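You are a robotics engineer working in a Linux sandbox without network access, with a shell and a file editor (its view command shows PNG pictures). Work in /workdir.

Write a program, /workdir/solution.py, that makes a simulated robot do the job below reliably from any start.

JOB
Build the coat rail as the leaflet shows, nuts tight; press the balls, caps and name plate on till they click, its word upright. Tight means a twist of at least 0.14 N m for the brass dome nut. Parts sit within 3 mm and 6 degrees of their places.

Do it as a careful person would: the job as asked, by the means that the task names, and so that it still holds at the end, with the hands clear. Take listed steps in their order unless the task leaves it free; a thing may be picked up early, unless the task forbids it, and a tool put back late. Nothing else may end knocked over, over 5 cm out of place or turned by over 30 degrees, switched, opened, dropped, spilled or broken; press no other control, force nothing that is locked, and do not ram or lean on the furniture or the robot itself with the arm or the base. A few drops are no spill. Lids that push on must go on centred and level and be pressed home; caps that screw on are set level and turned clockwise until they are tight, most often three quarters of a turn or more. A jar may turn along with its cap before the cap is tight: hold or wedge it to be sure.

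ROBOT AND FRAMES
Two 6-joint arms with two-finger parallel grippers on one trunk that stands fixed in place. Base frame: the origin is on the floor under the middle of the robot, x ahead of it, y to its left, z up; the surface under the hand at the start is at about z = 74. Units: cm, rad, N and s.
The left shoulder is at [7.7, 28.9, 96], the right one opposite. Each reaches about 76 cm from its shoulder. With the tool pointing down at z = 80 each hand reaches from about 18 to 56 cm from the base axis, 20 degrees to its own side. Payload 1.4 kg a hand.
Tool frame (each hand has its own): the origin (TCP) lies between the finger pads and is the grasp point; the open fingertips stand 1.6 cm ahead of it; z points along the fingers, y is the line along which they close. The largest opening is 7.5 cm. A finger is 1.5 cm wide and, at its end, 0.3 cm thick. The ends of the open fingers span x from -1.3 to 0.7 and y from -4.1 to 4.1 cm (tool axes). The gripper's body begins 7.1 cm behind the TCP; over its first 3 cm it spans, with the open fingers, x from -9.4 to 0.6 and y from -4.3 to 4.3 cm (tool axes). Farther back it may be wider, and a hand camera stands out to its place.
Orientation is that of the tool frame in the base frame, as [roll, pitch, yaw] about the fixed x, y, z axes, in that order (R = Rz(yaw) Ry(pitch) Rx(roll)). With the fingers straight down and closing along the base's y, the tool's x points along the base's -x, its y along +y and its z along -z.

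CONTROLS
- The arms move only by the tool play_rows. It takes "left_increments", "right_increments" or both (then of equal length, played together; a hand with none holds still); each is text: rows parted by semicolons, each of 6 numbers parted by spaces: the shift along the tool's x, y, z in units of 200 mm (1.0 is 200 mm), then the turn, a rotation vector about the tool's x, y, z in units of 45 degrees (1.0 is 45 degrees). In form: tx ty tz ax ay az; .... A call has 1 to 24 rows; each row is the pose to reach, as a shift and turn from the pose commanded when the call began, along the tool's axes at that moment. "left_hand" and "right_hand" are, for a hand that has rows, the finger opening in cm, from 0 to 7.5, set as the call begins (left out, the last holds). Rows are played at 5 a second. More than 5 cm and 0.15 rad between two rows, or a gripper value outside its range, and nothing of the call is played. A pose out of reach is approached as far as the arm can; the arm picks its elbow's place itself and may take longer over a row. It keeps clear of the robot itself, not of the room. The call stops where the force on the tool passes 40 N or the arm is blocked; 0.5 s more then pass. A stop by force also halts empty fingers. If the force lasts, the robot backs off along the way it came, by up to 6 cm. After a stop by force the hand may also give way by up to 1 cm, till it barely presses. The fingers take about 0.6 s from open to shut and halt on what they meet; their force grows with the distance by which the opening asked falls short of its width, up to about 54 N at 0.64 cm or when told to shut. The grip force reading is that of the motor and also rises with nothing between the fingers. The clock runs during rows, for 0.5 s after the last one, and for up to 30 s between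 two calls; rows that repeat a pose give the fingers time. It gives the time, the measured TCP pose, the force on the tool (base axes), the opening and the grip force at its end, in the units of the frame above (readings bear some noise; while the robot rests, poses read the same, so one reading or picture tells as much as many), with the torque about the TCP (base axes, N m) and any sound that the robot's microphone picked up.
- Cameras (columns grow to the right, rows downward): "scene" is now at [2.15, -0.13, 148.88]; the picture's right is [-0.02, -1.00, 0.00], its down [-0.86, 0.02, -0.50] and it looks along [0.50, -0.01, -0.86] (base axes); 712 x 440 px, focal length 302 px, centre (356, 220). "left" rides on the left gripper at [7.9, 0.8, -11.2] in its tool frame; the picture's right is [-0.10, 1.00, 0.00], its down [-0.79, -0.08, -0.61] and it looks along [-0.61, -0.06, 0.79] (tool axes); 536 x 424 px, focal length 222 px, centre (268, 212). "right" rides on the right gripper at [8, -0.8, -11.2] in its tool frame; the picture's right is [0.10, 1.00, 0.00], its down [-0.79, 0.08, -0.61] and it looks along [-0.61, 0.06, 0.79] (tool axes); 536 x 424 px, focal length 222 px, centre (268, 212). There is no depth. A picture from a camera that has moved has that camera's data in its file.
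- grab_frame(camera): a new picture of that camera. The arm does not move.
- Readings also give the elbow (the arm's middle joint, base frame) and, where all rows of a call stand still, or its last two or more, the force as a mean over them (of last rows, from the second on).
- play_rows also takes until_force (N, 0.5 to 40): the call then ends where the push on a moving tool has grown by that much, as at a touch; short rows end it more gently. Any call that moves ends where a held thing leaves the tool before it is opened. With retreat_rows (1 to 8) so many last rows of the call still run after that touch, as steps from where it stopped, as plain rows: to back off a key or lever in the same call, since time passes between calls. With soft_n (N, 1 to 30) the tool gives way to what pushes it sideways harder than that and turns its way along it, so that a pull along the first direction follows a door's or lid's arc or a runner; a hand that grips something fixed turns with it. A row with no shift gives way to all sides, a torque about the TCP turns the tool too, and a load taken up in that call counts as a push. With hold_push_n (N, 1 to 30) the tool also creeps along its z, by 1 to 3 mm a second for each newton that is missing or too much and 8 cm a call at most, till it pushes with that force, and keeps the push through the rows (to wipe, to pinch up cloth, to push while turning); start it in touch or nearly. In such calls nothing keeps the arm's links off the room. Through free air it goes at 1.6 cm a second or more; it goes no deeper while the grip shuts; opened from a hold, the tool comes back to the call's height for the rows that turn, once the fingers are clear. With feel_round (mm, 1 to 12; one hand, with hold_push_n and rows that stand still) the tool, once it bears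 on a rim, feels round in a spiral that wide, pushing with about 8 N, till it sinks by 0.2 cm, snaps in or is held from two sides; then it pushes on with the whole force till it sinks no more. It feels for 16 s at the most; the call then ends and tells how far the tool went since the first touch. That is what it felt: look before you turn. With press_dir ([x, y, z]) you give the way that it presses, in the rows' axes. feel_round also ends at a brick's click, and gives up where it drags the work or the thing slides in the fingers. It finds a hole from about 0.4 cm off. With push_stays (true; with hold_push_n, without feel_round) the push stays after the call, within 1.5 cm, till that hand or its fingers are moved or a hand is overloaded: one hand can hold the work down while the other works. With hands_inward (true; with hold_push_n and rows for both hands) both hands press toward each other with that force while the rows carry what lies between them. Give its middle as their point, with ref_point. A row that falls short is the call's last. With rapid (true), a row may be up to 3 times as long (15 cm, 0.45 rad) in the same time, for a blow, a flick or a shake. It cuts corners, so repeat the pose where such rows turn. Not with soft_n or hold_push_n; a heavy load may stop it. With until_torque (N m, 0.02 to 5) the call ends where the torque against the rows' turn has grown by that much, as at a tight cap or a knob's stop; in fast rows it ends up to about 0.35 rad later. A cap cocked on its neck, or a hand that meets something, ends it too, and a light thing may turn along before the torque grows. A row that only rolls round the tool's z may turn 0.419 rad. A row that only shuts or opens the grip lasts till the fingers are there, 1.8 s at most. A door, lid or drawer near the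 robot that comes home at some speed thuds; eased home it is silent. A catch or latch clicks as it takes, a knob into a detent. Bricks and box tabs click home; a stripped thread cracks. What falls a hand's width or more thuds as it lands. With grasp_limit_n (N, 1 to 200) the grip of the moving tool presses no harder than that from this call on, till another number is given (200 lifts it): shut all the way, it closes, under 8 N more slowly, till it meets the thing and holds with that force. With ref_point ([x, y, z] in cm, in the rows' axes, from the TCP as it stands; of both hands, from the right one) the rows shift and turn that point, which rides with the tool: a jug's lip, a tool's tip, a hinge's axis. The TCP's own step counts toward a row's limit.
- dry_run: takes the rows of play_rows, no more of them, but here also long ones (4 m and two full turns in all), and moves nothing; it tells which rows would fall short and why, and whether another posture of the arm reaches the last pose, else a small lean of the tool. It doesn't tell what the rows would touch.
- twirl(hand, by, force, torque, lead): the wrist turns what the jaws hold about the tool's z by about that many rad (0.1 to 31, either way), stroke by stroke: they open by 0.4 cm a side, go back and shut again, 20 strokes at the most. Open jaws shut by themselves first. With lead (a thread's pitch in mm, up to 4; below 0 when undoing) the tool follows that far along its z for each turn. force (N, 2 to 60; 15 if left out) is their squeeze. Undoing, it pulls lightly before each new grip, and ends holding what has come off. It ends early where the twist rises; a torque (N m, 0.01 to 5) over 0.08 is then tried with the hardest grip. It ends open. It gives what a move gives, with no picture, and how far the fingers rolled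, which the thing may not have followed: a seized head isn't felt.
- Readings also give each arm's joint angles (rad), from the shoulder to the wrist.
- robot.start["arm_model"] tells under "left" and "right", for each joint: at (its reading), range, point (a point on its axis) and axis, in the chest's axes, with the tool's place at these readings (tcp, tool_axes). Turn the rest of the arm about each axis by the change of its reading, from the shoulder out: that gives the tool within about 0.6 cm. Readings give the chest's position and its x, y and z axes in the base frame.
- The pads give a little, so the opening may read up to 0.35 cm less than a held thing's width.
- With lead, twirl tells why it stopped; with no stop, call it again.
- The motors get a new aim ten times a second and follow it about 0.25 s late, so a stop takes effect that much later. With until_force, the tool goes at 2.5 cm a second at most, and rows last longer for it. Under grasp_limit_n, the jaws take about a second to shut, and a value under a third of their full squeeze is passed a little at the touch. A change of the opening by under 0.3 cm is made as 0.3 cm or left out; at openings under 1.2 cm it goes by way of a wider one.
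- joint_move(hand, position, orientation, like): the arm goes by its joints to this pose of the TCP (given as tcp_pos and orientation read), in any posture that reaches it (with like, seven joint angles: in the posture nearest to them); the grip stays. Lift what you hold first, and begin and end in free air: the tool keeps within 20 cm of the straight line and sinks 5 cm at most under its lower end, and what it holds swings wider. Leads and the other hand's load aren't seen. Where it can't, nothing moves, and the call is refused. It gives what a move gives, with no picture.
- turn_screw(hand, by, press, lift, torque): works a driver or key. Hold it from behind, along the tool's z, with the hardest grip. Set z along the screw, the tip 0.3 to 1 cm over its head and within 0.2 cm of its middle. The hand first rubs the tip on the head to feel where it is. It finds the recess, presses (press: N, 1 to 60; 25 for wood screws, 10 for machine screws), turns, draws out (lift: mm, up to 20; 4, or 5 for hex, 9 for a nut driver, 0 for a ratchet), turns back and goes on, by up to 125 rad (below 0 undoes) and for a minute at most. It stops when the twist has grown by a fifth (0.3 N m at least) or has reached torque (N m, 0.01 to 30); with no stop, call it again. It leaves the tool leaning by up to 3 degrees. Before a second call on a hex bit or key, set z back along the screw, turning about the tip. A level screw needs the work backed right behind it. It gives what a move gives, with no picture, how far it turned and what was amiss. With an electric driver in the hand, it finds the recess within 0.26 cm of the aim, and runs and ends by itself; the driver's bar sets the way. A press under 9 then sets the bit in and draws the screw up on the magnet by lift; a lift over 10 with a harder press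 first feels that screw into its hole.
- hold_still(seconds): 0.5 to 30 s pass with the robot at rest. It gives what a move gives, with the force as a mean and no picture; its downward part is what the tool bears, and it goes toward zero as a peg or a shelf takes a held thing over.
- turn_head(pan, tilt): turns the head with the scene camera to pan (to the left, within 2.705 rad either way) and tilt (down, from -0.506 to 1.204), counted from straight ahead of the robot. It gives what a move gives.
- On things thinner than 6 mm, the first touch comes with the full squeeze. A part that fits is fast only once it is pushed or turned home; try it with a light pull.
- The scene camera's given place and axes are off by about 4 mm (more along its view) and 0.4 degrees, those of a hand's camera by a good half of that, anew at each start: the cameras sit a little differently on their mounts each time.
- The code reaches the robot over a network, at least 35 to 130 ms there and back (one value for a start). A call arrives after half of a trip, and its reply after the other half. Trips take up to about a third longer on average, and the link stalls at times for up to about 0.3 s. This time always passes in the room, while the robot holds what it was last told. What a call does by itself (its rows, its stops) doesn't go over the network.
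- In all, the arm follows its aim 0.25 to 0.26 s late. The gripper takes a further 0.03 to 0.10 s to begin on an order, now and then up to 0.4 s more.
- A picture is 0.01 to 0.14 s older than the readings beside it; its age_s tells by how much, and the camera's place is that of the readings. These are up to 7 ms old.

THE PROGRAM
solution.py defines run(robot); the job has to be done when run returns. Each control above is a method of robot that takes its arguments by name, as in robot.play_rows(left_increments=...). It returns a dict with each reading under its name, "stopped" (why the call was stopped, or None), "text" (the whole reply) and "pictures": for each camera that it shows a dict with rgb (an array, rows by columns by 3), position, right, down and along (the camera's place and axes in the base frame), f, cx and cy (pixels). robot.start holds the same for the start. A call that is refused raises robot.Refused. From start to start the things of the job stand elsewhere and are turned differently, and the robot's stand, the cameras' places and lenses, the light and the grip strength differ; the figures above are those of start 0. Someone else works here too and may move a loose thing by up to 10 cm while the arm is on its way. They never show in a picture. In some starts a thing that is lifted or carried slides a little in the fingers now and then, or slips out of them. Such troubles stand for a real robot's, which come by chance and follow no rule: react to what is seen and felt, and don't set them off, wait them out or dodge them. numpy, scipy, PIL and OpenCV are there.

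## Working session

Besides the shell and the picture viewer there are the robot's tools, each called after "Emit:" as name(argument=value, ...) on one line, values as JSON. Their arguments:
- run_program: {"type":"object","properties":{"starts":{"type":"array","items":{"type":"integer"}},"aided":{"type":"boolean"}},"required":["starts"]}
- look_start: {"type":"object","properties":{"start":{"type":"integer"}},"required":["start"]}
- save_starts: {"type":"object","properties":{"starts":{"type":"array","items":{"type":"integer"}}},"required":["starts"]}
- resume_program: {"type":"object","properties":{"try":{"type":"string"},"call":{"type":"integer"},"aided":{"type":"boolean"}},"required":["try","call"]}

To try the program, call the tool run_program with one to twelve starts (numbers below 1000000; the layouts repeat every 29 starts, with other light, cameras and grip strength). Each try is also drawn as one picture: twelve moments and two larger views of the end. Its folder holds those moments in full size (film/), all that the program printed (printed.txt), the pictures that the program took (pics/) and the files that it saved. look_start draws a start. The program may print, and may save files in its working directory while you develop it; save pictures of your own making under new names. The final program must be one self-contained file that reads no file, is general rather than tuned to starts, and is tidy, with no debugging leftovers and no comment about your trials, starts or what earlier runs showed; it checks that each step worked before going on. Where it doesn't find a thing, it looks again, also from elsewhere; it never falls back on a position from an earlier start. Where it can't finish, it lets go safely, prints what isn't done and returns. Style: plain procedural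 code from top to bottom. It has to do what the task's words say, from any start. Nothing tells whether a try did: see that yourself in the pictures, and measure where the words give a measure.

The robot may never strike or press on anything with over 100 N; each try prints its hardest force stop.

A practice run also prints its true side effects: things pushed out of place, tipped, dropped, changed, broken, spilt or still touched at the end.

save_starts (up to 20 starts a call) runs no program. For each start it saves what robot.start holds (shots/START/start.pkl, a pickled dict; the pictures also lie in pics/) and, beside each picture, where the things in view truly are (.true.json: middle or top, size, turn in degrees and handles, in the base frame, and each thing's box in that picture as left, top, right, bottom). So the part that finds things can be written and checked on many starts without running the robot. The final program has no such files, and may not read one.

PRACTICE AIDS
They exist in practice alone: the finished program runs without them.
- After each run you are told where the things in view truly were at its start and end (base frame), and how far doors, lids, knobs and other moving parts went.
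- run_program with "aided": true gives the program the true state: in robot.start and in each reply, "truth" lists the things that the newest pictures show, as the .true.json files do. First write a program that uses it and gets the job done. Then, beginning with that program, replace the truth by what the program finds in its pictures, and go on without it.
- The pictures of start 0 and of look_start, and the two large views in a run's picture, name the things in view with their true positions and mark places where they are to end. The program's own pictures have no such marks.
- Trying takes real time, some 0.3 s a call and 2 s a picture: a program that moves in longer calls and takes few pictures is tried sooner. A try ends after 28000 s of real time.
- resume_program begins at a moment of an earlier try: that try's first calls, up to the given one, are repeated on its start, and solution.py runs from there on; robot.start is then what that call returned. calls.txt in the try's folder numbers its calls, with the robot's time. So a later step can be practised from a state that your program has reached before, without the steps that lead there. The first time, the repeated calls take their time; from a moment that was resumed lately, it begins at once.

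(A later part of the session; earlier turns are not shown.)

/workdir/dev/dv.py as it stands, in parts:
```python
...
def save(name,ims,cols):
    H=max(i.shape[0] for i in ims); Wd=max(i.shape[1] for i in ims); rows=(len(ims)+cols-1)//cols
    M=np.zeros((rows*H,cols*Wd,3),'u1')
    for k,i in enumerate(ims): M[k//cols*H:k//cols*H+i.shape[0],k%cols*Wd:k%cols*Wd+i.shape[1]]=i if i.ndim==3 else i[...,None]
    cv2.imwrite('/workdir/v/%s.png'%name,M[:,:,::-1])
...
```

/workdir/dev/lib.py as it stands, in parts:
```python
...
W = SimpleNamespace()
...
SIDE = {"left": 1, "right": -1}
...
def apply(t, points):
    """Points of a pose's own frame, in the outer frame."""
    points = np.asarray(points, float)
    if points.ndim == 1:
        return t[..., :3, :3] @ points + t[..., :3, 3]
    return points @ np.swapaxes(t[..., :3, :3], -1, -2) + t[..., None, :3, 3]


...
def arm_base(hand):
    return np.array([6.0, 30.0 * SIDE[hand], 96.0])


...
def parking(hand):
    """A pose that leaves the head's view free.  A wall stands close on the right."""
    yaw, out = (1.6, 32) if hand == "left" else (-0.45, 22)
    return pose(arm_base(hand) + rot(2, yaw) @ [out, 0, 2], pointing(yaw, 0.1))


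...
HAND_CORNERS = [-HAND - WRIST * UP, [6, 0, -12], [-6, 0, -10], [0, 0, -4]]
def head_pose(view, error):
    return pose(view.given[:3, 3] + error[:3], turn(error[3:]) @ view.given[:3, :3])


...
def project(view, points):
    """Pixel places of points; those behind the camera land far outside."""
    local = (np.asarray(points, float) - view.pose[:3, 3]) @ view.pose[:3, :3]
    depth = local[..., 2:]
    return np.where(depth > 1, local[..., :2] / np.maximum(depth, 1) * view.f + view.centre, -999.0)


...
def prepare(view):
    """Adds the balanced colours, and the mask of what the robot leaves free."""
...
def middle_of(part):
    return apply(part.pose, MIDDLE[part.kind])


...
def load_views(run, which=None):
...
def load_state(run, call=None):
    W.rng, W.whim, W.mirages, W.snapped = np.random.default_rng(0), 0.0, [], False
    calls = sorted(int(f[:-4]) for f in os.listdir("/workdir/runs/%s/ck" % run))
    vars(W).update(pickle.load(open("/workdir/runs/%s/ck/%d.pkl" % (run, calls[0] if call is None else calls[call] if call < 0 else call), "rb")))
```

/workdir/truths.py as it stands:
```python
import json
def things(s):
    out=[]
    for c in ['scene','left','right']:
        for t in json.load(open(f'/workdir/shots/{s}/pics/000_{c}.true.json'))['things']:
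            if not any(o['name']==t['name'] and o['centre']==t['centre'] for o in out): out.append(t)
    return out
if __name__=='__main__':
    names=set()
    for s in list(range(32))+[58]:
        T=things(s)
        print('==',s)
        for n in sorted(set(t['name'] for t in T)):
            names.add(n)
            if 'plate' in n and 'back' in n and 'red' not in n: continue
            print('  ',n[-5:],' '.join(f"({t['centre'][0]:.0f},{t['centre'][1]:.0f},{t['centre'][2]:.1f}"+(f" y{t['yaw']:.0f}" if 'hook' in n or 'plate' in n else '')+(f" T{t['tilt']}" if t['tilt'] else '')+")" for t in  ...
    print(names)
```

```bash
cd /workdir/dev; sed -n 620,1290p final.py | cut -c1-170 | head -c 29000
```

```text
        normal = (jacobian.T @ jacobian + sparse.diags(np.r_[np.zeros(n), hold.ravel()])).tocsr()
        pull = jacobian.T @ (miss * weight[:, None]).ravel() + np.r_[np.zeros(n), (hold * off).ravel()]
        cross, inner = normal[:n, n:], normal[n:, n:].tobsr((3, 3))
        inner.data = np.linalg.inv(inner.data)
        reduced = (normal[:n, :n] - cross @ inner @ cross.T).toarray()
        # A picture that disagrees with its readings is tied to them less.
        odd = np.linalg.norm(x[SHARED + 6:].reshape(-1, 6) / play_in_gears, axis=1) * (step > 7)
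        own_spread = np.outer(np.maximum(odd / 2.5, 1), play_in_gears)
        stiffness = np.r_[ARM_SPREAD * 2, [0.4] * 3, [0.007] * 3, own_spread.ravel()] ** -2.0
        change = -np.linalg.solve(slopes.T @ reduced @ slopes + np.diag(stiffness),
                                  slopes.T @ (pull[:n] - cross @ (inner @ pull[n:])) + stiffness * x)
        x = x + change
        points = points - (inner @ (pull[n:] + cross.T @ (slopes @ change))).reshape(-1, 3)
    W.errors = dict(zip(SIDE, x[:SHARED].reshape(2, -1)))
    W.head_error = x[SHARED:SHARED + 6]
    for view, t in zip(views, camera_poses(views, x)):
        view.pose = t
    counts = np.bincount(shot[size < 1], minlength=len(views))
    return all(sum(c >= 15 for v, c in zip(views, counts) if v.camera == hand) >= 9 for hand in SIDE)


# ----------------------------------------------------------------- colours

# The back plates as the leaflet sets them on the rail, from the left.
PLATES = ("red", "yellow", "green", "blue")


def ramp(x, low, high):
    return np.clip((x - low) / (high - low), 0, 1)


def table_pixels(view):
    """The colours that a picture shows where the table top is likely to lie bare."""
    if view.camera == "scene":
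        points = level_grid(pose([52, 12, TABLE]), 18, 55, 0.7)
    else:
        points = open_table(level_grid(pose(view.pose[:3, 3] * [1, 1, 0] + [5, 0, TABLE]), 20, 45, 0.7).reshape(-1, 3))
    pixels = project(view, points)
    return sample(view.rgb, pixels)[sample(unhidden(view), pixels, cv2.INTER_NEAREST) > 0] + 0.5


def usual_colour(views):
    """The colour that the table top mostly has in a camera's pictures."""
    rgb = np.concatenate([table_pixels(view) for view in views])
    return np.median(rgb / rgb[:, 1:2], 0) * np.median(rgb[:, 1])


def table_colour(view):
    """The picture's colour of the grey table top, which is near the one usual for its camera."""
    shares = table_pixels(view) / W.greys[view.camera]
    top = shares.max(1)
    shares = shares[(top - shares.min(1) < 0.22 * top) & (top > 0.55) & (top < 1.5)]
    return W.greys[view.camera] * np.median(np.r_[shares, np.ones((9, 3))], 0)


def balanced(view):
    """The picture with white as neutral and the table's brightness as 1.  A saturated channel counts as the brightest."""
    colours = (view.rgb / (table_colour(view) * [1.075, 1.03, 1])).astype(np.float32)
    return np.where(view.rgb > 250, np.maximum(np.maximum(colours[..., :1], colours[..., 1:2]), colours[..., 2:]), colours)


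def likeness(kind, rgb):
    """How well balanced colours suit a material, from 0 to 1."""
    hue, strength, value = np.moveaxis(cv2.cvtColor(rgb.reshape(1, -1, 3), cv2.COLOR_RGB2HSV).reshape(rgb.shape), -1, 0)
    if kind == "table":
        return ramp(strength, 0.2, 0.14) * ramp(np.abs(value - 1), 0.35, 0.25) * ramp(rgb[..., 2] - rgb[..., 0], 0, 0.03)
    if kind in ("ball", "name"):
        return ramp(strength, 0.2, 0.1) * ramp(value, 1.15, 1.4)
    if kind == "china":
        warm = ramp(rgb[..., 0] - rgb[..., 2], -0.01, 0.04) * ramp(value, 0.55, 0.8)
        return ramp(strength, 0.3, 0.2) * np.maximum(warm, ramp(value, 1.15, 1.4))
    if kind == "warm":
        return ramp(strength, 0.45, 0.35) * ramp(rgb[..., 0] - rgb[..., 2], -0.01, 0.03)
    if kind == "steel":
        return ramp(strength, 0.3, 0.18) * ramp(value, 0.3, 0.5)
    if kind == "hook":
        return ramp(value, 0.7, 0.35) * ramp(strength * value, 0.2, 0.12)
    middle, width, least = {"wood": (31, 6, 0.12), "nut": (44, 10, 0.2), "cap": (18, 9, 0.3), "red": (0, 12, 0.25),
                            "yellow": (44, 8, 0.25), "green": (126, 40, 0.2), "blue": (217, 25, 0.3)}[kind]
    return ramp(np.abs((hue - middle + 180) % 360 - 180), width + 1.5, width - 1.5) * ramp(strength, least, least + 0.1)


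# -------------------------------------------------------- fitting outlines

def contour(view, shape, t, spacing=2.0):
    """Spots on a shape's outline: its own points there, their pixels and the outward normals.

    Corners with a fourth number 0 mark an edge that does not show."""
    points, normals, edges = [shape[0][:0]], [np.zeros((0, 2))], []
    for piece in shape:
        pixels = project(view, apply(t, piece[:, :3]))
        if pixels.min() < -300 or pixels.max() > 1000:
            continue
        order = cv2.convexHull(pixels.astype(np.float32), returnPoints=False)[:, 0]
        order = np.r_[order, order[0]]
        sides = np.diff(pixels[order], axis=0)
        ends = np.r_[0, np.cumsum(np.hypot(*sides.T) + 1e-9)]
        at = np.arange(0.5, ends[-1] / spacing) * spacing
        k = np.searchsorted(ends, at) - 1
        share = ((at - ends[k]) / (ends[k + 1] - ends[k]))[:, None]
        outward = unit(sides @ [[0, -1], [1, 0]])
        points.append(piece[order[k]] * (1 - share) + piece[order[k + 1]] * share)
        normals.append(outward[k])
        edges.append((outward, (outward * pixels[order[:-1]]).sum(1)))
    points, normals = np.concatenate(points), np.concatenate(normals)
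    pixels = project(view, apply(t, points[:, :3]))
    keep = sample(view.free, pixels, cv2.INTER_NEAREST) > 0
    if points.shape[1] == 4:
        points, keep = points[:, :3], keep & (points[:, 3] > 0.15)
    for outward, limit in edges if len(edges) > 1 else []:
        keep &= ((pixels + 0.7 * normals) @ outward.T - limit).max(1) > 0
    return points[keep], pixels[keep], normals[keep]


def paint(view, shape, t, margin=0):
    """Mask of the pixels that a shape covers."""
    mask = np.zeros(view.rgb.shape[:2], np.uint8)
    for piece in shape:
        pixels = project(view, apply(t, piece))
        if pixels.min() > -900:
            cv2.fillConvexPoly(mask, cv2.convexHull(np.round(pixels).astype(np.int32)), 1)
    return cv2.dilate(mask, np.ones((2 * margin + 1,) * 2, np.uint8))


def prepare(view):
    """Adds the balanced colours, and the mask of what the robot leaves free."""
    view.colours = balanced(view)
    view.free = np.pad(np.ones(np.subtract(view.rgb.shape[:2], 6), np.uint8), 3)
    if view.camera != "scene":
        view.free &= 1 - paint(view, finger_shape(view.gap), view.tool, 3)
    else:
        cube = slab(4.5, 4.5, -4.5, 4.5, 4)
        links = [np.r_[cube + a, cube + b] for joints in view.arms for a, b in zip(joints, joints[1:])]
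        view.free &= 1 - paint(view, links, np.eye(4), 4)
    return view


def edge_scores(view, material, pixels, normals, reach):
    """How much each offset along the normals looks like the material's border, from 0 to 1."""
    n = int(2 * reach)
    colours = sample(view.colours, pixels[:, None] + np.arange(-n - 6, n + 7)[:, None] / 2 * normals[:, None])
    tones = colours @ np.array([[0.3, 1.2, -1.5], [0.4, 0, 3], [0.3, -1.2, -1.5]], np.float32)
    step = np.linalg.norm(tones[:, 8:-4] - tones[:, 4:-8], axis=-1)
    step = (step / (0.1 + cv2.dilate(step, np.ones((1, 9))))) ** 2
    like = cv2.blur(likeness(material, colours), (3, 1))
    inside, outside = like[:, 2:-10], like[:, 10:-2]
    return np.arange(-n, n + 1) / 2, step * np.clip(0.25 + 0.75 * inside - 0.5 * outside, 0, 1).astype(np.float32)


def fit(views, models, t, spread, reaches=(6, 3, 2.5), axes=np.eye(3), slack=0.002):
    """Moves a pose till its models' outlines lie on the pictures' edges.

    models lists (material, shape); spread is how far the pose may be off along
    and about the axes.  The first joint's backlash lets each picture be off by
    the angle slack; the angle found is noted as its swivel.  Returns the pose and
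    how well it fits in each picture."""
    middle = apply(t, np.concatenate([piece[:, :3] for _, shape in models for piece in shape]).mean(0))
    stiffness = np.r_[spread, np.full(len(views), slack + 1e-6)] ** -2.0
    x = np.zeros(len(stiffness))

    def moved(swivel=0.0, pivot=np.zeros(3)):
        own = pose(middle + axes @ x[:3], turn(axes @ x[3:6])) @ shifted(t, -middle)
        return pose(pivot, rot(2, -swivel)) @ shifted(own, -pivot)

    for reach in reaches:
        slopes, scores, owners = [], [], []
        for i, view in enumerate(views):
            pivot = arm_base(view.camera) if view.camera in SIDE else np.zeros(3)
            now = moved(x[6 + i], pivot)
            for material, shape in models:
                points, pixels, normals = contour(view, shape, now)
                if len(points):
                    points = apply(now, points)
                    depth = (points - view.pose[:3, 3]) @ view.pose[:3, 2]
                    slope = np.c_[normals * view.f, -((pixels - view.centre) * normals).sum(1)]
                    slope = slope @ view.pose[:3, :3].T / depth[:, None]
                    swivel = np.outer(np.cross(slope, points - pivot)[:, 2], np.eye(len(views))[i])
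                    slopes.append(np.c_[slope @ axes, np.cross(points - middle, slope) @ axes, swivel])
                    offsets, score = edge_scores(view, material, pixels, normals, reach)
                    scores.append(score)
                    owners += [i] * len(score)
        if not slopes:
            return t, np.zeros(len(views))
        slopes, scores, change = np.concatenate(slopes), np.concatenate(scores), 0 * x
        for blur in np.geomspace(reach / 2, max(reach / 6, 0.7), 10):
            weights = scores * np.exp(-0.5 * ((offsets - (slopes @ change)[:, None]) / blur) ** 2) / blur
            change = np.linalg.solve(slopes.T * weights.sum(1) @ slopes + np.diag(stiffness),
                                     slopes.T @ (weights @ offsets) - stiffness * x)
        x = x + change
    for view, swivel in zip(views, x[6:]):
        view.swivel = swivel
    found = sample(scores, np.c_[2 * (slopes @ change - offsets[0]), np.arange(len(scores))])
    return moved(), np.bincount(owners, found, len(views)) / (np.bincount(owners, minlength=len(views)) + 5)


# ---------------------------------------------------- the table's fixtures

def box_kernel(half, yaw, step, rim=1.0):
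    """Weights that give the mean over a turned rectangle, less that over a rim round it."""
    n = int((np.hypot(*half) + 1.5 * rim) / step)
    out = (np.abs(np.moveaxis(np.mgrid[-n:n + 1, -n:n + 1], 0, -1) * step @ rot(2, yaw)[:2, :2]) - half).max(-1)
    inside = ramp(out, step / 2, -step / 2)
    around = ramp(out, rim + step / 2, rim - step / 2) - inside
    return (inside / inside.sum() - 0.6 * around / around.sum()).astype(np.float32)


def find_rectangle(image, grid, half, yaws):
    """The pose of the rectangle that an image on a level grid shows best."""
    best = (0.4, None)
    for yaw in np.radians(yaws):
        scores = cv2.filter2D(image.astype(np.float32), -1, box_kernel(half, yaw, grid[1, 0, 0] - grid[0, 0, 0]))
        if scores.max() > best[0]:
            best = scores.max(), pose(grid.reshape(-1, 3)[scores.argmax()], rot(2, yaw))
    if best[1] is None:
        raise Trouble("the rail, the rack or the peg board is not to be seen")
    return best[1]


def within(points, frame, half):
    """Whether points lie over a rectangle."""
    return (np.abs(apply(inverse(frame), points)[..., :2]) < half).all(-1)


def on_table(points, margin=0.0):
    return within(points, W.table, np.subtract(TOP, margin))


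def find_table(view):
    """The table top's frame, from its front and right edges."""
    table = likeness("table", view.colours)

    def border(grid):
        share = sample(table, project(view, grid)).mean(1)
        rise = share[5:] - share[:-5]
        return rise.max(), grid[rise.argmax() + 2].mean(0)

    yaws = rot(2, np.radians(np.arange(-12, 12.1, 0.5)))
    fronts = [border(level_grid(pose([26, 10, TABLE], axes), 14, 55, 0.4)) for axes in yaws]
    best = np.argmax([rise for rise, _ in fronts])
    front = pose(fronts[best][1], yaws[best])
    corner = border(level_grid(front @ pose([58, -72, 0], rot(2, np.pi / 2)), 22, 20, 0.4))[1]
    return front @ pose([TOP[0], apply(inverse(front), corner)[1] + TOP[1], 0])


def find_leaflet(view):
    """The frame of the leaflet's lower edge."""
    paper = cv2.blur(likeness("name", view.colours) * np.minimum(view.colours[..., 1], 2), (3, 3))
    places = level_grid(shifted(W.rail @ pose([24, 0, 0]), (TABLE - RAIL_TOP) * UP), 14, 20, 1.0).reshape(-1, 3)
    share = np.linspace(0.03, 0.97, 25)[:, None, None]
    border = (SHEET * share + np.roll(SHEET, 1, 0) * (1 - share)).reshape(-1, 3) - SHEET.mean(0)
    best = (-1, None)
    for axes in rot(2, np.radians(np.arange(-35, 36, 2))):
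        inner, outer = (sample(paper, project(view, places[:, None] + (border * k + SHEET.mean(0)) @ axes.T))
                        for k in (0.955, 1.045))
        scores = (inner - outer).mean(1)
        if scores.max() > best[0]:
            best = scores.max(), pose(places[scores.argmax()], axes)
    return fit([view], [("name", [SHEET])], best[1], [1, 1, 0.1, 0.003, 0.02, 0.05], slack=0)[0]


def find_fixtures(view):
    W.table = find_table(view)
    grid = level_grid(pose([50, 15, 75.2]), 38, 70, 0.4)
    colours = sample(view.colours, project(view, grid))
    wood = likeness("wood", colours) * on_table(grid, 1)
    W.rail = find_rectangle(wood, grid, JIG, np.arange(-20, 21, 1.5))
    wood *= ~within(grid, W.rail, np.add(JIG, 0.6))
    W.board = find_rectangle(wood, grid, BOARD, np.arange(-90, 90, 3))
    plates = np.max([likeness(colour, colours) for colour in PLATES], 0)
    wood = np.maximum(wood, plates) * ~within(grid, W.board, np.add(BOARD, 0.6)) * (grid[..., 0] < W.rail[0, 3])
    W.rack = find_rectangle(wood * on_table(grid, 1), grid, RACK, np.arange(-30, 31, 1.5))
    for name, half, top, low in (("rail", JIG, RAIL_TOP, 74.6), ("board", BOARD, 74.9, 74.9), ("rack", RACK, 74.6, 74.6)):
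        t = shifted(getattr(W, name), (top - 75.2) * UP)
        model = [("wood", [slab(*half, TABLE - top, low - top)])]
        setattr(W, name, fit([view], model, t, [0.5, 0.5, 1e-3, 1e-4, 1e-4, 0.03], (3, 2), slack=0)[0])
    W.leaflet = find_leaflet(view)


def open_table(points):
    """Those of these points that lie on the table top, clear of the fixtures and not behind the leaflet."""
    for frame, half in ((W.rail, JIG), (W.rack, RACK), (W.board, BOARD), (W.leaflet @ pose([30, 0, 0]), (30, 45))):
        points = points[~within(points, frame, np.add(half, 2))]
    return points[on_table(points, 2)]


def bare_height(view, points):
    """The height of the table, rail or peg board about these points, if the head sees nothing else there."""
    heights = np.full(len(points), np.nan)
    for material, top, where in (("table", TABLE, on_table(points, 1)), ("wood", 74.9, within(points, W.board, (10, 7.5))),
                                 ("wood", RAIL_TOP, within(points, W.rail, (4.2, 20.3)))):
        bare = cv2.erode((likeness(material, cv2.blur(view.colours, (3, 3))) > 0.5).astype(np.uint8), np.ones((7, 7)))
        heights[where & (sample(bare, project(view, points), cv2.INTER_NEAREST) > 0)] = top
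    return heights


# ------------------------------------------------------------- loose parts

def material(part):
    return part.colour or part.kind


def middle_of(part):
    return apply(part.pose, MIDDLE[part.kind])


def without(parts, part):
    return [one for one in parts if one is not part]


def floor_under(kind, point):
    """The height of what a part at this place most likely rests on."""
    for frame, half, top in ((W.rail, (5, 21), RAIL_TOP), (W.rail, JIG, 74.6),
                             (W.board, BOARD, 75.7 if kind == "cap" else 74.9),
                             (W.rack, RACK, 75.5 if kind == "plate" else 74.6)):
        if within(point, frame, half):
            return top
    return TABLE


def resting(kind, axes, place):
    """The pose of a part that is turned so, with its middle over a place and its lowest point at that height."""
    lowest = (np.concatenate(SHAPES[kind]) @ axes[..., 2, :, None]).min((-2, -1))
    return pose(place - axes @ MIDDLE[kind] * [1, 1, 0] - lowest[..., None] * UP, axes)


def match(sights, kind, t, span, rise=0.0):
    """The score and pose, shifted by up to span and rise, whose outline best parts a material from the rest.

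    sights lists pictures, each with its map of that material."""
    middle = apply(t, MIDDLE[kind])
    scales = [view.f / max((middle - view.pose[:3, 3]) @ view.pose[:3, 2], 1) for view, _ in sights]
    step = max(0.12 if span < 1.5 and not rise else 0.25, 0.6 / max(scales))
    places = level_grid(pose(middle), span, span, step).reshape(-1, 1, 3)
    places = (places + np.arange(-rise, rise + step / 2, step)[:, None] * UP).reshape(-1, 3)
    scores = np.zeros(len(places))
    for (view, like), scale in zip(sights, scales):
        _, pixels, normals = contour(view, SHAPES[kind], t, max(0.35 * scale, 1.5))
        if len(pixels) >= 8:
            pixels = pixels + (project(view, places) - project(view, middle))[:, None]
            depth = max(0.25 * scale, 1.1) * normals
            scores += (sample(like, pixels - depth) - 0.8 * sample(like, pixels + depth)).mean(1) / len(sights)
    return scores.max(), shifted(t, places[scores.argmax()] - middle)


def search(sights, kind, pixel, span):
    """The score and pose of the resting part that best suits pictures, near a pixel of the first."""
    best, view = (0, None), sights[0][0]
    floor = floor_under(kind, at_height(view, pixel, TABLE + 1.5))
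    yaws = np.radians([0] if kind in ROUND else np.arange(0, 360 if kind == "hook" else 180, 12))
    for rest in RESTS[kind][:3 if kind == "hook" else 1]:
        if best[0] < 0.7:
            rise = apply(resting(kind, rest, np.zeros(3)), MIDDLE[kind])[2]
            place = at_height(view, pixel, floor + rise) - rise * UP
            for yaw in yaws:
                score, t = match(sights, kind, resting(kind, rot(2, yaw) @ rest, place), span)
                best = (score, t) if score > best[0] else best
    return best


def likeness_map(view, name):
    """Where a picture shows a material, leaving out the leaflet and what is off the table, far off or fitted."""
    like = likeness(name, view.colours)
    if name in ("ball", "name"):
        shade = cv2.blur(cv2.erode(view.colours[..., 1], np.ones((3, 3))), (31, 31))
        like *= ramp(view.colours[..., 1] / (shade + 1e-3), 1.05, 1.25)
    if name == "name":
        size = int(0.9 * view.f / (view.pose[2, 3] - TABLE)) | 1
        like = cv2.morphologyEx(like, cv2.MORPH_CLOSE, cv2.getStructuringElement(cv2.MORPH_ELLIPSE, (size, size)))
    ground = at_height(view, np.dstack(np.indices(like.shape)[::-1]), TABLE)
    # The platform may hide the table's front edge from the head, so the hands look beyond what it saw.
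    like *= view.free * on_table(ground, 0.7 if view.camera == "scene" else -3.5) * (1 - paint(view, [SHEET], W.leaflet, 2))
    like *= outness(ground) < 88
    for part in W.fitted:
        if material(part) == name or (name, material(part)) in (("nut", "yellow"), ("cap", "red"), ("ball", "name")):
            like *= 1 - paint(view, SHAPES[part.kind], part.pose, 2)
    return like.astype(np.float32)


def find_all(view, kind, colour, taken):
    """The parts of a kind that a picture shows, the surest first; taken masks what other parts explain."""
    like = likeness_map(view, colour or kind) * (1 - taken)
    scale = view.f / (view.pose[2, 3] - TABLE) * 0.8
    seeds, parts = cv2.GaussianBlur(like, (0, 0), scale * (0.5 if kind in ROUND else 1.1)), []
    for _ in range(14):
        pixel = np.array(np.unravel_index(seeds.argmax(), seeds.shape)[::-1])
        if seeds.max() < (0.2 if kind == "hook" else 0.35):
            break
        score, t = search([(view, like)], kind, pixel, 1.0 if kind in ROUND else 3.0)
        cv2.circle(seeds, pixel, int(scale * (1.3 if kind in ROUND else 2.5)), 0, -1)
        if score > 0.35:
            if not any(one.kind == kind and np.linalg.norm((one.pose - t)[:2, 3]) < 1.5 for one in W.mirages):
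                parts.append(SimpleNamespace(kind=kind, colour=colour, pose=t, score=score))
            free = 1 - paint(view, SHAPES[kind], t)
            like, seeds = like * free, seeds * cv2.erode(free, np.ones((3, 3)))
    return sorted(parts, key=lambda part: -part.score)


COUNTS = {"plate": 1, "name": 1, "hook": 4, "ball": 4, "nut": 4, "cap": 2}


def find_parts(view):
    """The loose parts that a picture shows."""
    parts, taken = [], np.zeros(view.free.shape, np.uint8)
    for kind, count in COUNTS.items():
        for colour in PLATES if kind == "plate" else [None]:
            missing = count - sum(material(part) == (colour or kind) for part in W.fitted)
            found = find_all(view, kind, colour, taken) if missing else []
            # Something else may outdo a true part, so good ones beyond the count are kept too.
            found = found[:missing] + [part for part in found[missing:] if count == 4 and part.score > 0.55]
            parts += found
            for part in found:
                if material(part) in ("yellow", "name"):
                    taken |= paint(view, SHAPES[kind], part.pose, 1)
    return parts


# ------------------------------------------------- keeping clear of things

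def boxes_of(shape, t, rounded=0.0):
    """Boxes round a shape's pieces: frame, half sizes and the radius of the edges."""
    halves = [np.ptp(piece, axis=0) / 2 for piece in shape]
    return [(t @ pose(piece.min(0) + half), half, rounded * half.min()) for piece, half in zip(shape, halves)]


def part_boxes(parts, *but):
    return [box for part in parts if not any(part is one for one in but)
            for box in boxes_of(SHAPES[part.kind], part.pose, 0.8)]


def fixed_boxes():
    boxes = [box for name, shape in FIXTURES.items() for box in boxes_of(shape, getattr(W, name))]
    boxes += boxes_of([slab(1.5, 21.5, 0, 30.5, at=(0.7, 0, 0))], W.leaflet @ pose(axes=rot(1, np.pi / 6)))
    return boxes + boxes_of(BODY, np.eye(4)) + part_boxes(W.fitted)


def obstacles(*but):
    return fixed_boxes() + part_boxes(W.parts, *but)


def hand_balls(opening):
    """Spheres (x, y, z, radius) that fill the fingers, the gripper's body, the wrist and the camera."""
    balls = []
    for z in (1.5, 1.1, 0.6, 0, -0.8, -1.7, -2.8, -4, -5.3):
        least, thin, thick = (np.interp(-z, -FINGER[:, 0], column) for column in FINGER.T[1:])
        n = int((FINGER_EDGE - least - thick) / max(thin, 0.6)) + 2
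        row = np.linspace((least + thin / 2, thin / 2), (FINGER_EDGE - thick / 2, thick / 2), n)
        balls += [(x, side * (opening / 2 + radius), z, radius) for side in (1, -1) for x, radius in row]
    balls += [(x, y, -7.6, 1.6) for x in (-7.9, -5.5, -3.1, -0.8) for y in (-2.9, -1, 1, 2.9)]
    balls += [(-4.4, 0, z, 3.6) for z in (-11, -15, -19, -23)] + [(x, 0, -11.7, 1.1) for x in (0, 2, 4, 6)]
    return np.array(balls + [(8.4, 0, -11.6, 2.0)])


def part_balls(kind, t):
    """Spheres along a part's surface."""
    points = np.concatenate(SHAPES[kind])
    points = points[np.unique(np.round(points / 0.8), axis=0, return_index=True)[1]]
    if kind in ("plate", "name"):
        points = np.concatenate([MIDDLE[kind] + (points - MIDDLE[kind]) * [a, b, 1] for a in (1, 0.4) for b in (1, 0.4)])
    return np.c_[apply(t, points), np.zeros(len(points))]


def clearance(t, balls, boxes, most=2.0):
    """How far spheres that ride on poses stay from the boxes, up to a most."""
    points = apply(t, balls[:, :3]).reshape(-1, 3)
    radii = np.tile(balls[:, 3], len(points) // len(balls))
    least = np.full(len(points), most)
    order = np.argsort(points[:, 2] - radii)
    points, radii = points[order], radii[order]
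    low, high = points.min(0) - radii.max(), points.max(0) + radii.max()
    for frame, half, radius in boxes:
        middle, reach = frame[:3, 3], np.abs(frame[:3, :3]) @ half + most
        if (middle + reach > low).all() and (middle - reach < high).all():
            n = np.searchsorted(points[:, 2] - radii, middle[2] + reach[2])
            near = np.flatnonzero((np.abs(points[:n, 0] - middle[0]) < reach[0] + radii[:n])
                                  & (np.abs(points[:n, 1] - middle[1]) < reach[1] + radii[:n]))
            out = np.abs((points[near] - middle) @ frame[:3, :3]) - half + radius
            far = np.linalg.norm(np.maximum(out, 0), axis=1) + np.minimum(out.max(1), 0) - radius - radii[near]
            least[order[near]] = np.minimum(least[order[near]], far)
    return least.reshape(t.shape[:-2] + (-1,)).min(-1)


def carried_balls(hand, opening=None):
    """The spheres of a hand and of what it holds."""
    balls = hand_balls(gap(hand) if opening is None else opening)
    if W.held and W.held.hand == hand:
        balls = np.r_[balls, part_balls(W.held.kind, W.held.in_hand)]
    return balls


# --------------------------------------------------------------- travelling

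def other(hand):
    return "right" if hand == "left" else "left"


def reach_room(hand, t):
    """How far the joints are from their ends at these poses; below 0 is out of reach or near the other hand."""
    apart = np.linalg.norm((t - parking(other(hand)))[..., :2, 3], axis=-1)
    return np.where(apart > 20, joint_room(hand, motors_for(hand, t)), -1)


def in_reach(hand, t, room=0.05):
    return reach_room(hand, t) > room


def joint_path(hand, corners, step, spin):
    """True poses along straight ways in the joints, spaced evenly in time."""
    fine = np.concatenate([np.linspace(a, b, 30, endpoint=False) for a, b in zip(corners, corners[1:])] + [corners[-1:]])
    shifts, turns = steps_between(true_pose(hand, fine))
    time = np.r_[0, np.cumsum(np.maximum(shifts / step, turns / spin) + 1e-9)]
    paces = np.arange(int(time[-1]) + 3)
    paces = np.minimum(np.minimum(0.5 + 0.5 * paces, 0.2 + 0.35 * paces[::-1]), 1)
    at = np.cumsum(paces) / paces.sum() * time[-1]
    return true_pose(hand, np.stack([np.interp(at, time, joint) for joint in fine.T], 1))


def raised(hand, t, by):
    """Joint angles with the tool that much higher, and drawn in or out as far as the reach requires."""
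    outward = unit((t[:3, 3] - arm_base(hand)) * [1, 1, 0])
    q = motors_for(hand, shifted(t, by * UP + np.outer([0, -0.25, 0.25, -0.5, 0.5, -1, 1, -1.5], by * outward)))
    q = q[joint_room(hand, q) > 0]
    return q[0] if len(q) else motors_for(hand, t)


def route(hand, target, balls, boxes):
    """The joint corners of the lowest way that keeps clear of the boxes, and by how much it does."""
    start, best = aimed(hand), (-np.inf, None)
    ends = np.minimum(clearance(np.array([start, target]), balls, boxes) - 0.25, 1.3)
    heights = np.array([start[2, 3], target[2, 3]])
    for level in [0, *(heights.min() + np.array([1.5, 3, 5, 7, 9, 12, 16, 20, 25]))]:
        rises = np.maximum(level - heights, 0)
        corners = np.array([motors_for(hand, start), raised(hand, start, rises[0]),
                            raised(hand, target, rises[1]), motors_for(hand, target)])
        path = joint_path(hand, corners, 0.8, 0.06)
        away = [np.linalg.norm(path[:, :3, 3] - end[:3, 3], axis=1) for end in (start, target)]
        needed = np.minimum(np.minimum(ends[0] + 0.1 * away[0], ends[1] + 0.1 * away[1]), 1.3)
        spare = (clearance(path, balls, boxes) - needed).min()
        if spare > best[0] + 0.05:
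            best = spare, corners
        if spare > 0:
            break
    return best[1], best[0]


def travel(hand, target, opening=None):
    """Takes a hand to a pose over and round whatever is in the way."""
    if not in_reach(hand, target, 0):
        raise Trouble("a place is out of reach")
    if W.working != hand:
        park()
        W.working = hand
    corners, spare = route(hand, target, carried_balls(hand, opening), obstacles())
    if spare < -1.2:
        raise Trouble("there is no clear way")
    path = joint_path(hand, corners, 3.0 if W.held else 4.5, 0.14)
    if not play(hand, np.r_[path, path[-1:]], opening) and np.linalg.norm((tool(hand) - target)[:3, 3]) > 1.5:
        raise Trouble("the arm was stopped on its way")


def park():
    if W.working:
        travel(W.working, parking(W.working))
    W.working = None


def aimed_at(hand, point, rolls, near, far):
    """Random tool poses with these rolls, whose camera has a point in its free field at such a distance."""
    n, outward = len(rolls), np.arctan2(*(point - arm_base(hand))[1::-1])
    axes = pointing(outward, W.rng.uniform(-0.5, 1.1, n), W.rng.uniform(-0.5, 0.5, n)) @ rot(2, rolls)
    camera = pose(axes=axes) @ mount(hand)
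    ray = unit(
```

```bash
cd /workdir/dev; export OMP_NUM_THREADS=1 OPENBLAS_NUM_THREADS=1; cat > t99.py <<'E'
from dv import *
ims=[]
for run in ('048_start500','048_start560','048_start223','048_start524'):
    first=min(int(f[:-4]) for f in os.listdir('/workdir/runs/%s/ck'%run))
    load_state(run,first)
    V=[v for v in load_views(run,range(45)) if v.camera=='scene']
    v=V[-1]; v.pose=head_pose(v,W.head_error); prepare(v); old=v.free.copy()
    v.arms=[[arm_base(h),a[1],*apply(parking(h),HAND_CORNERS)] for h,a in zip(SIDE,v.arms)]
    prepare(v); im=v.rgb.copy(); im[v.free==0,0]=220
    for p in W.parts: cv2.circle(im,tuple(np.round(project(v,middle_of(p))).astype(int)),2,(0,255,255),-1)
    ims.append(im)
save('a',ims,2)
E
python t99.py
```

```text
(no output)
```

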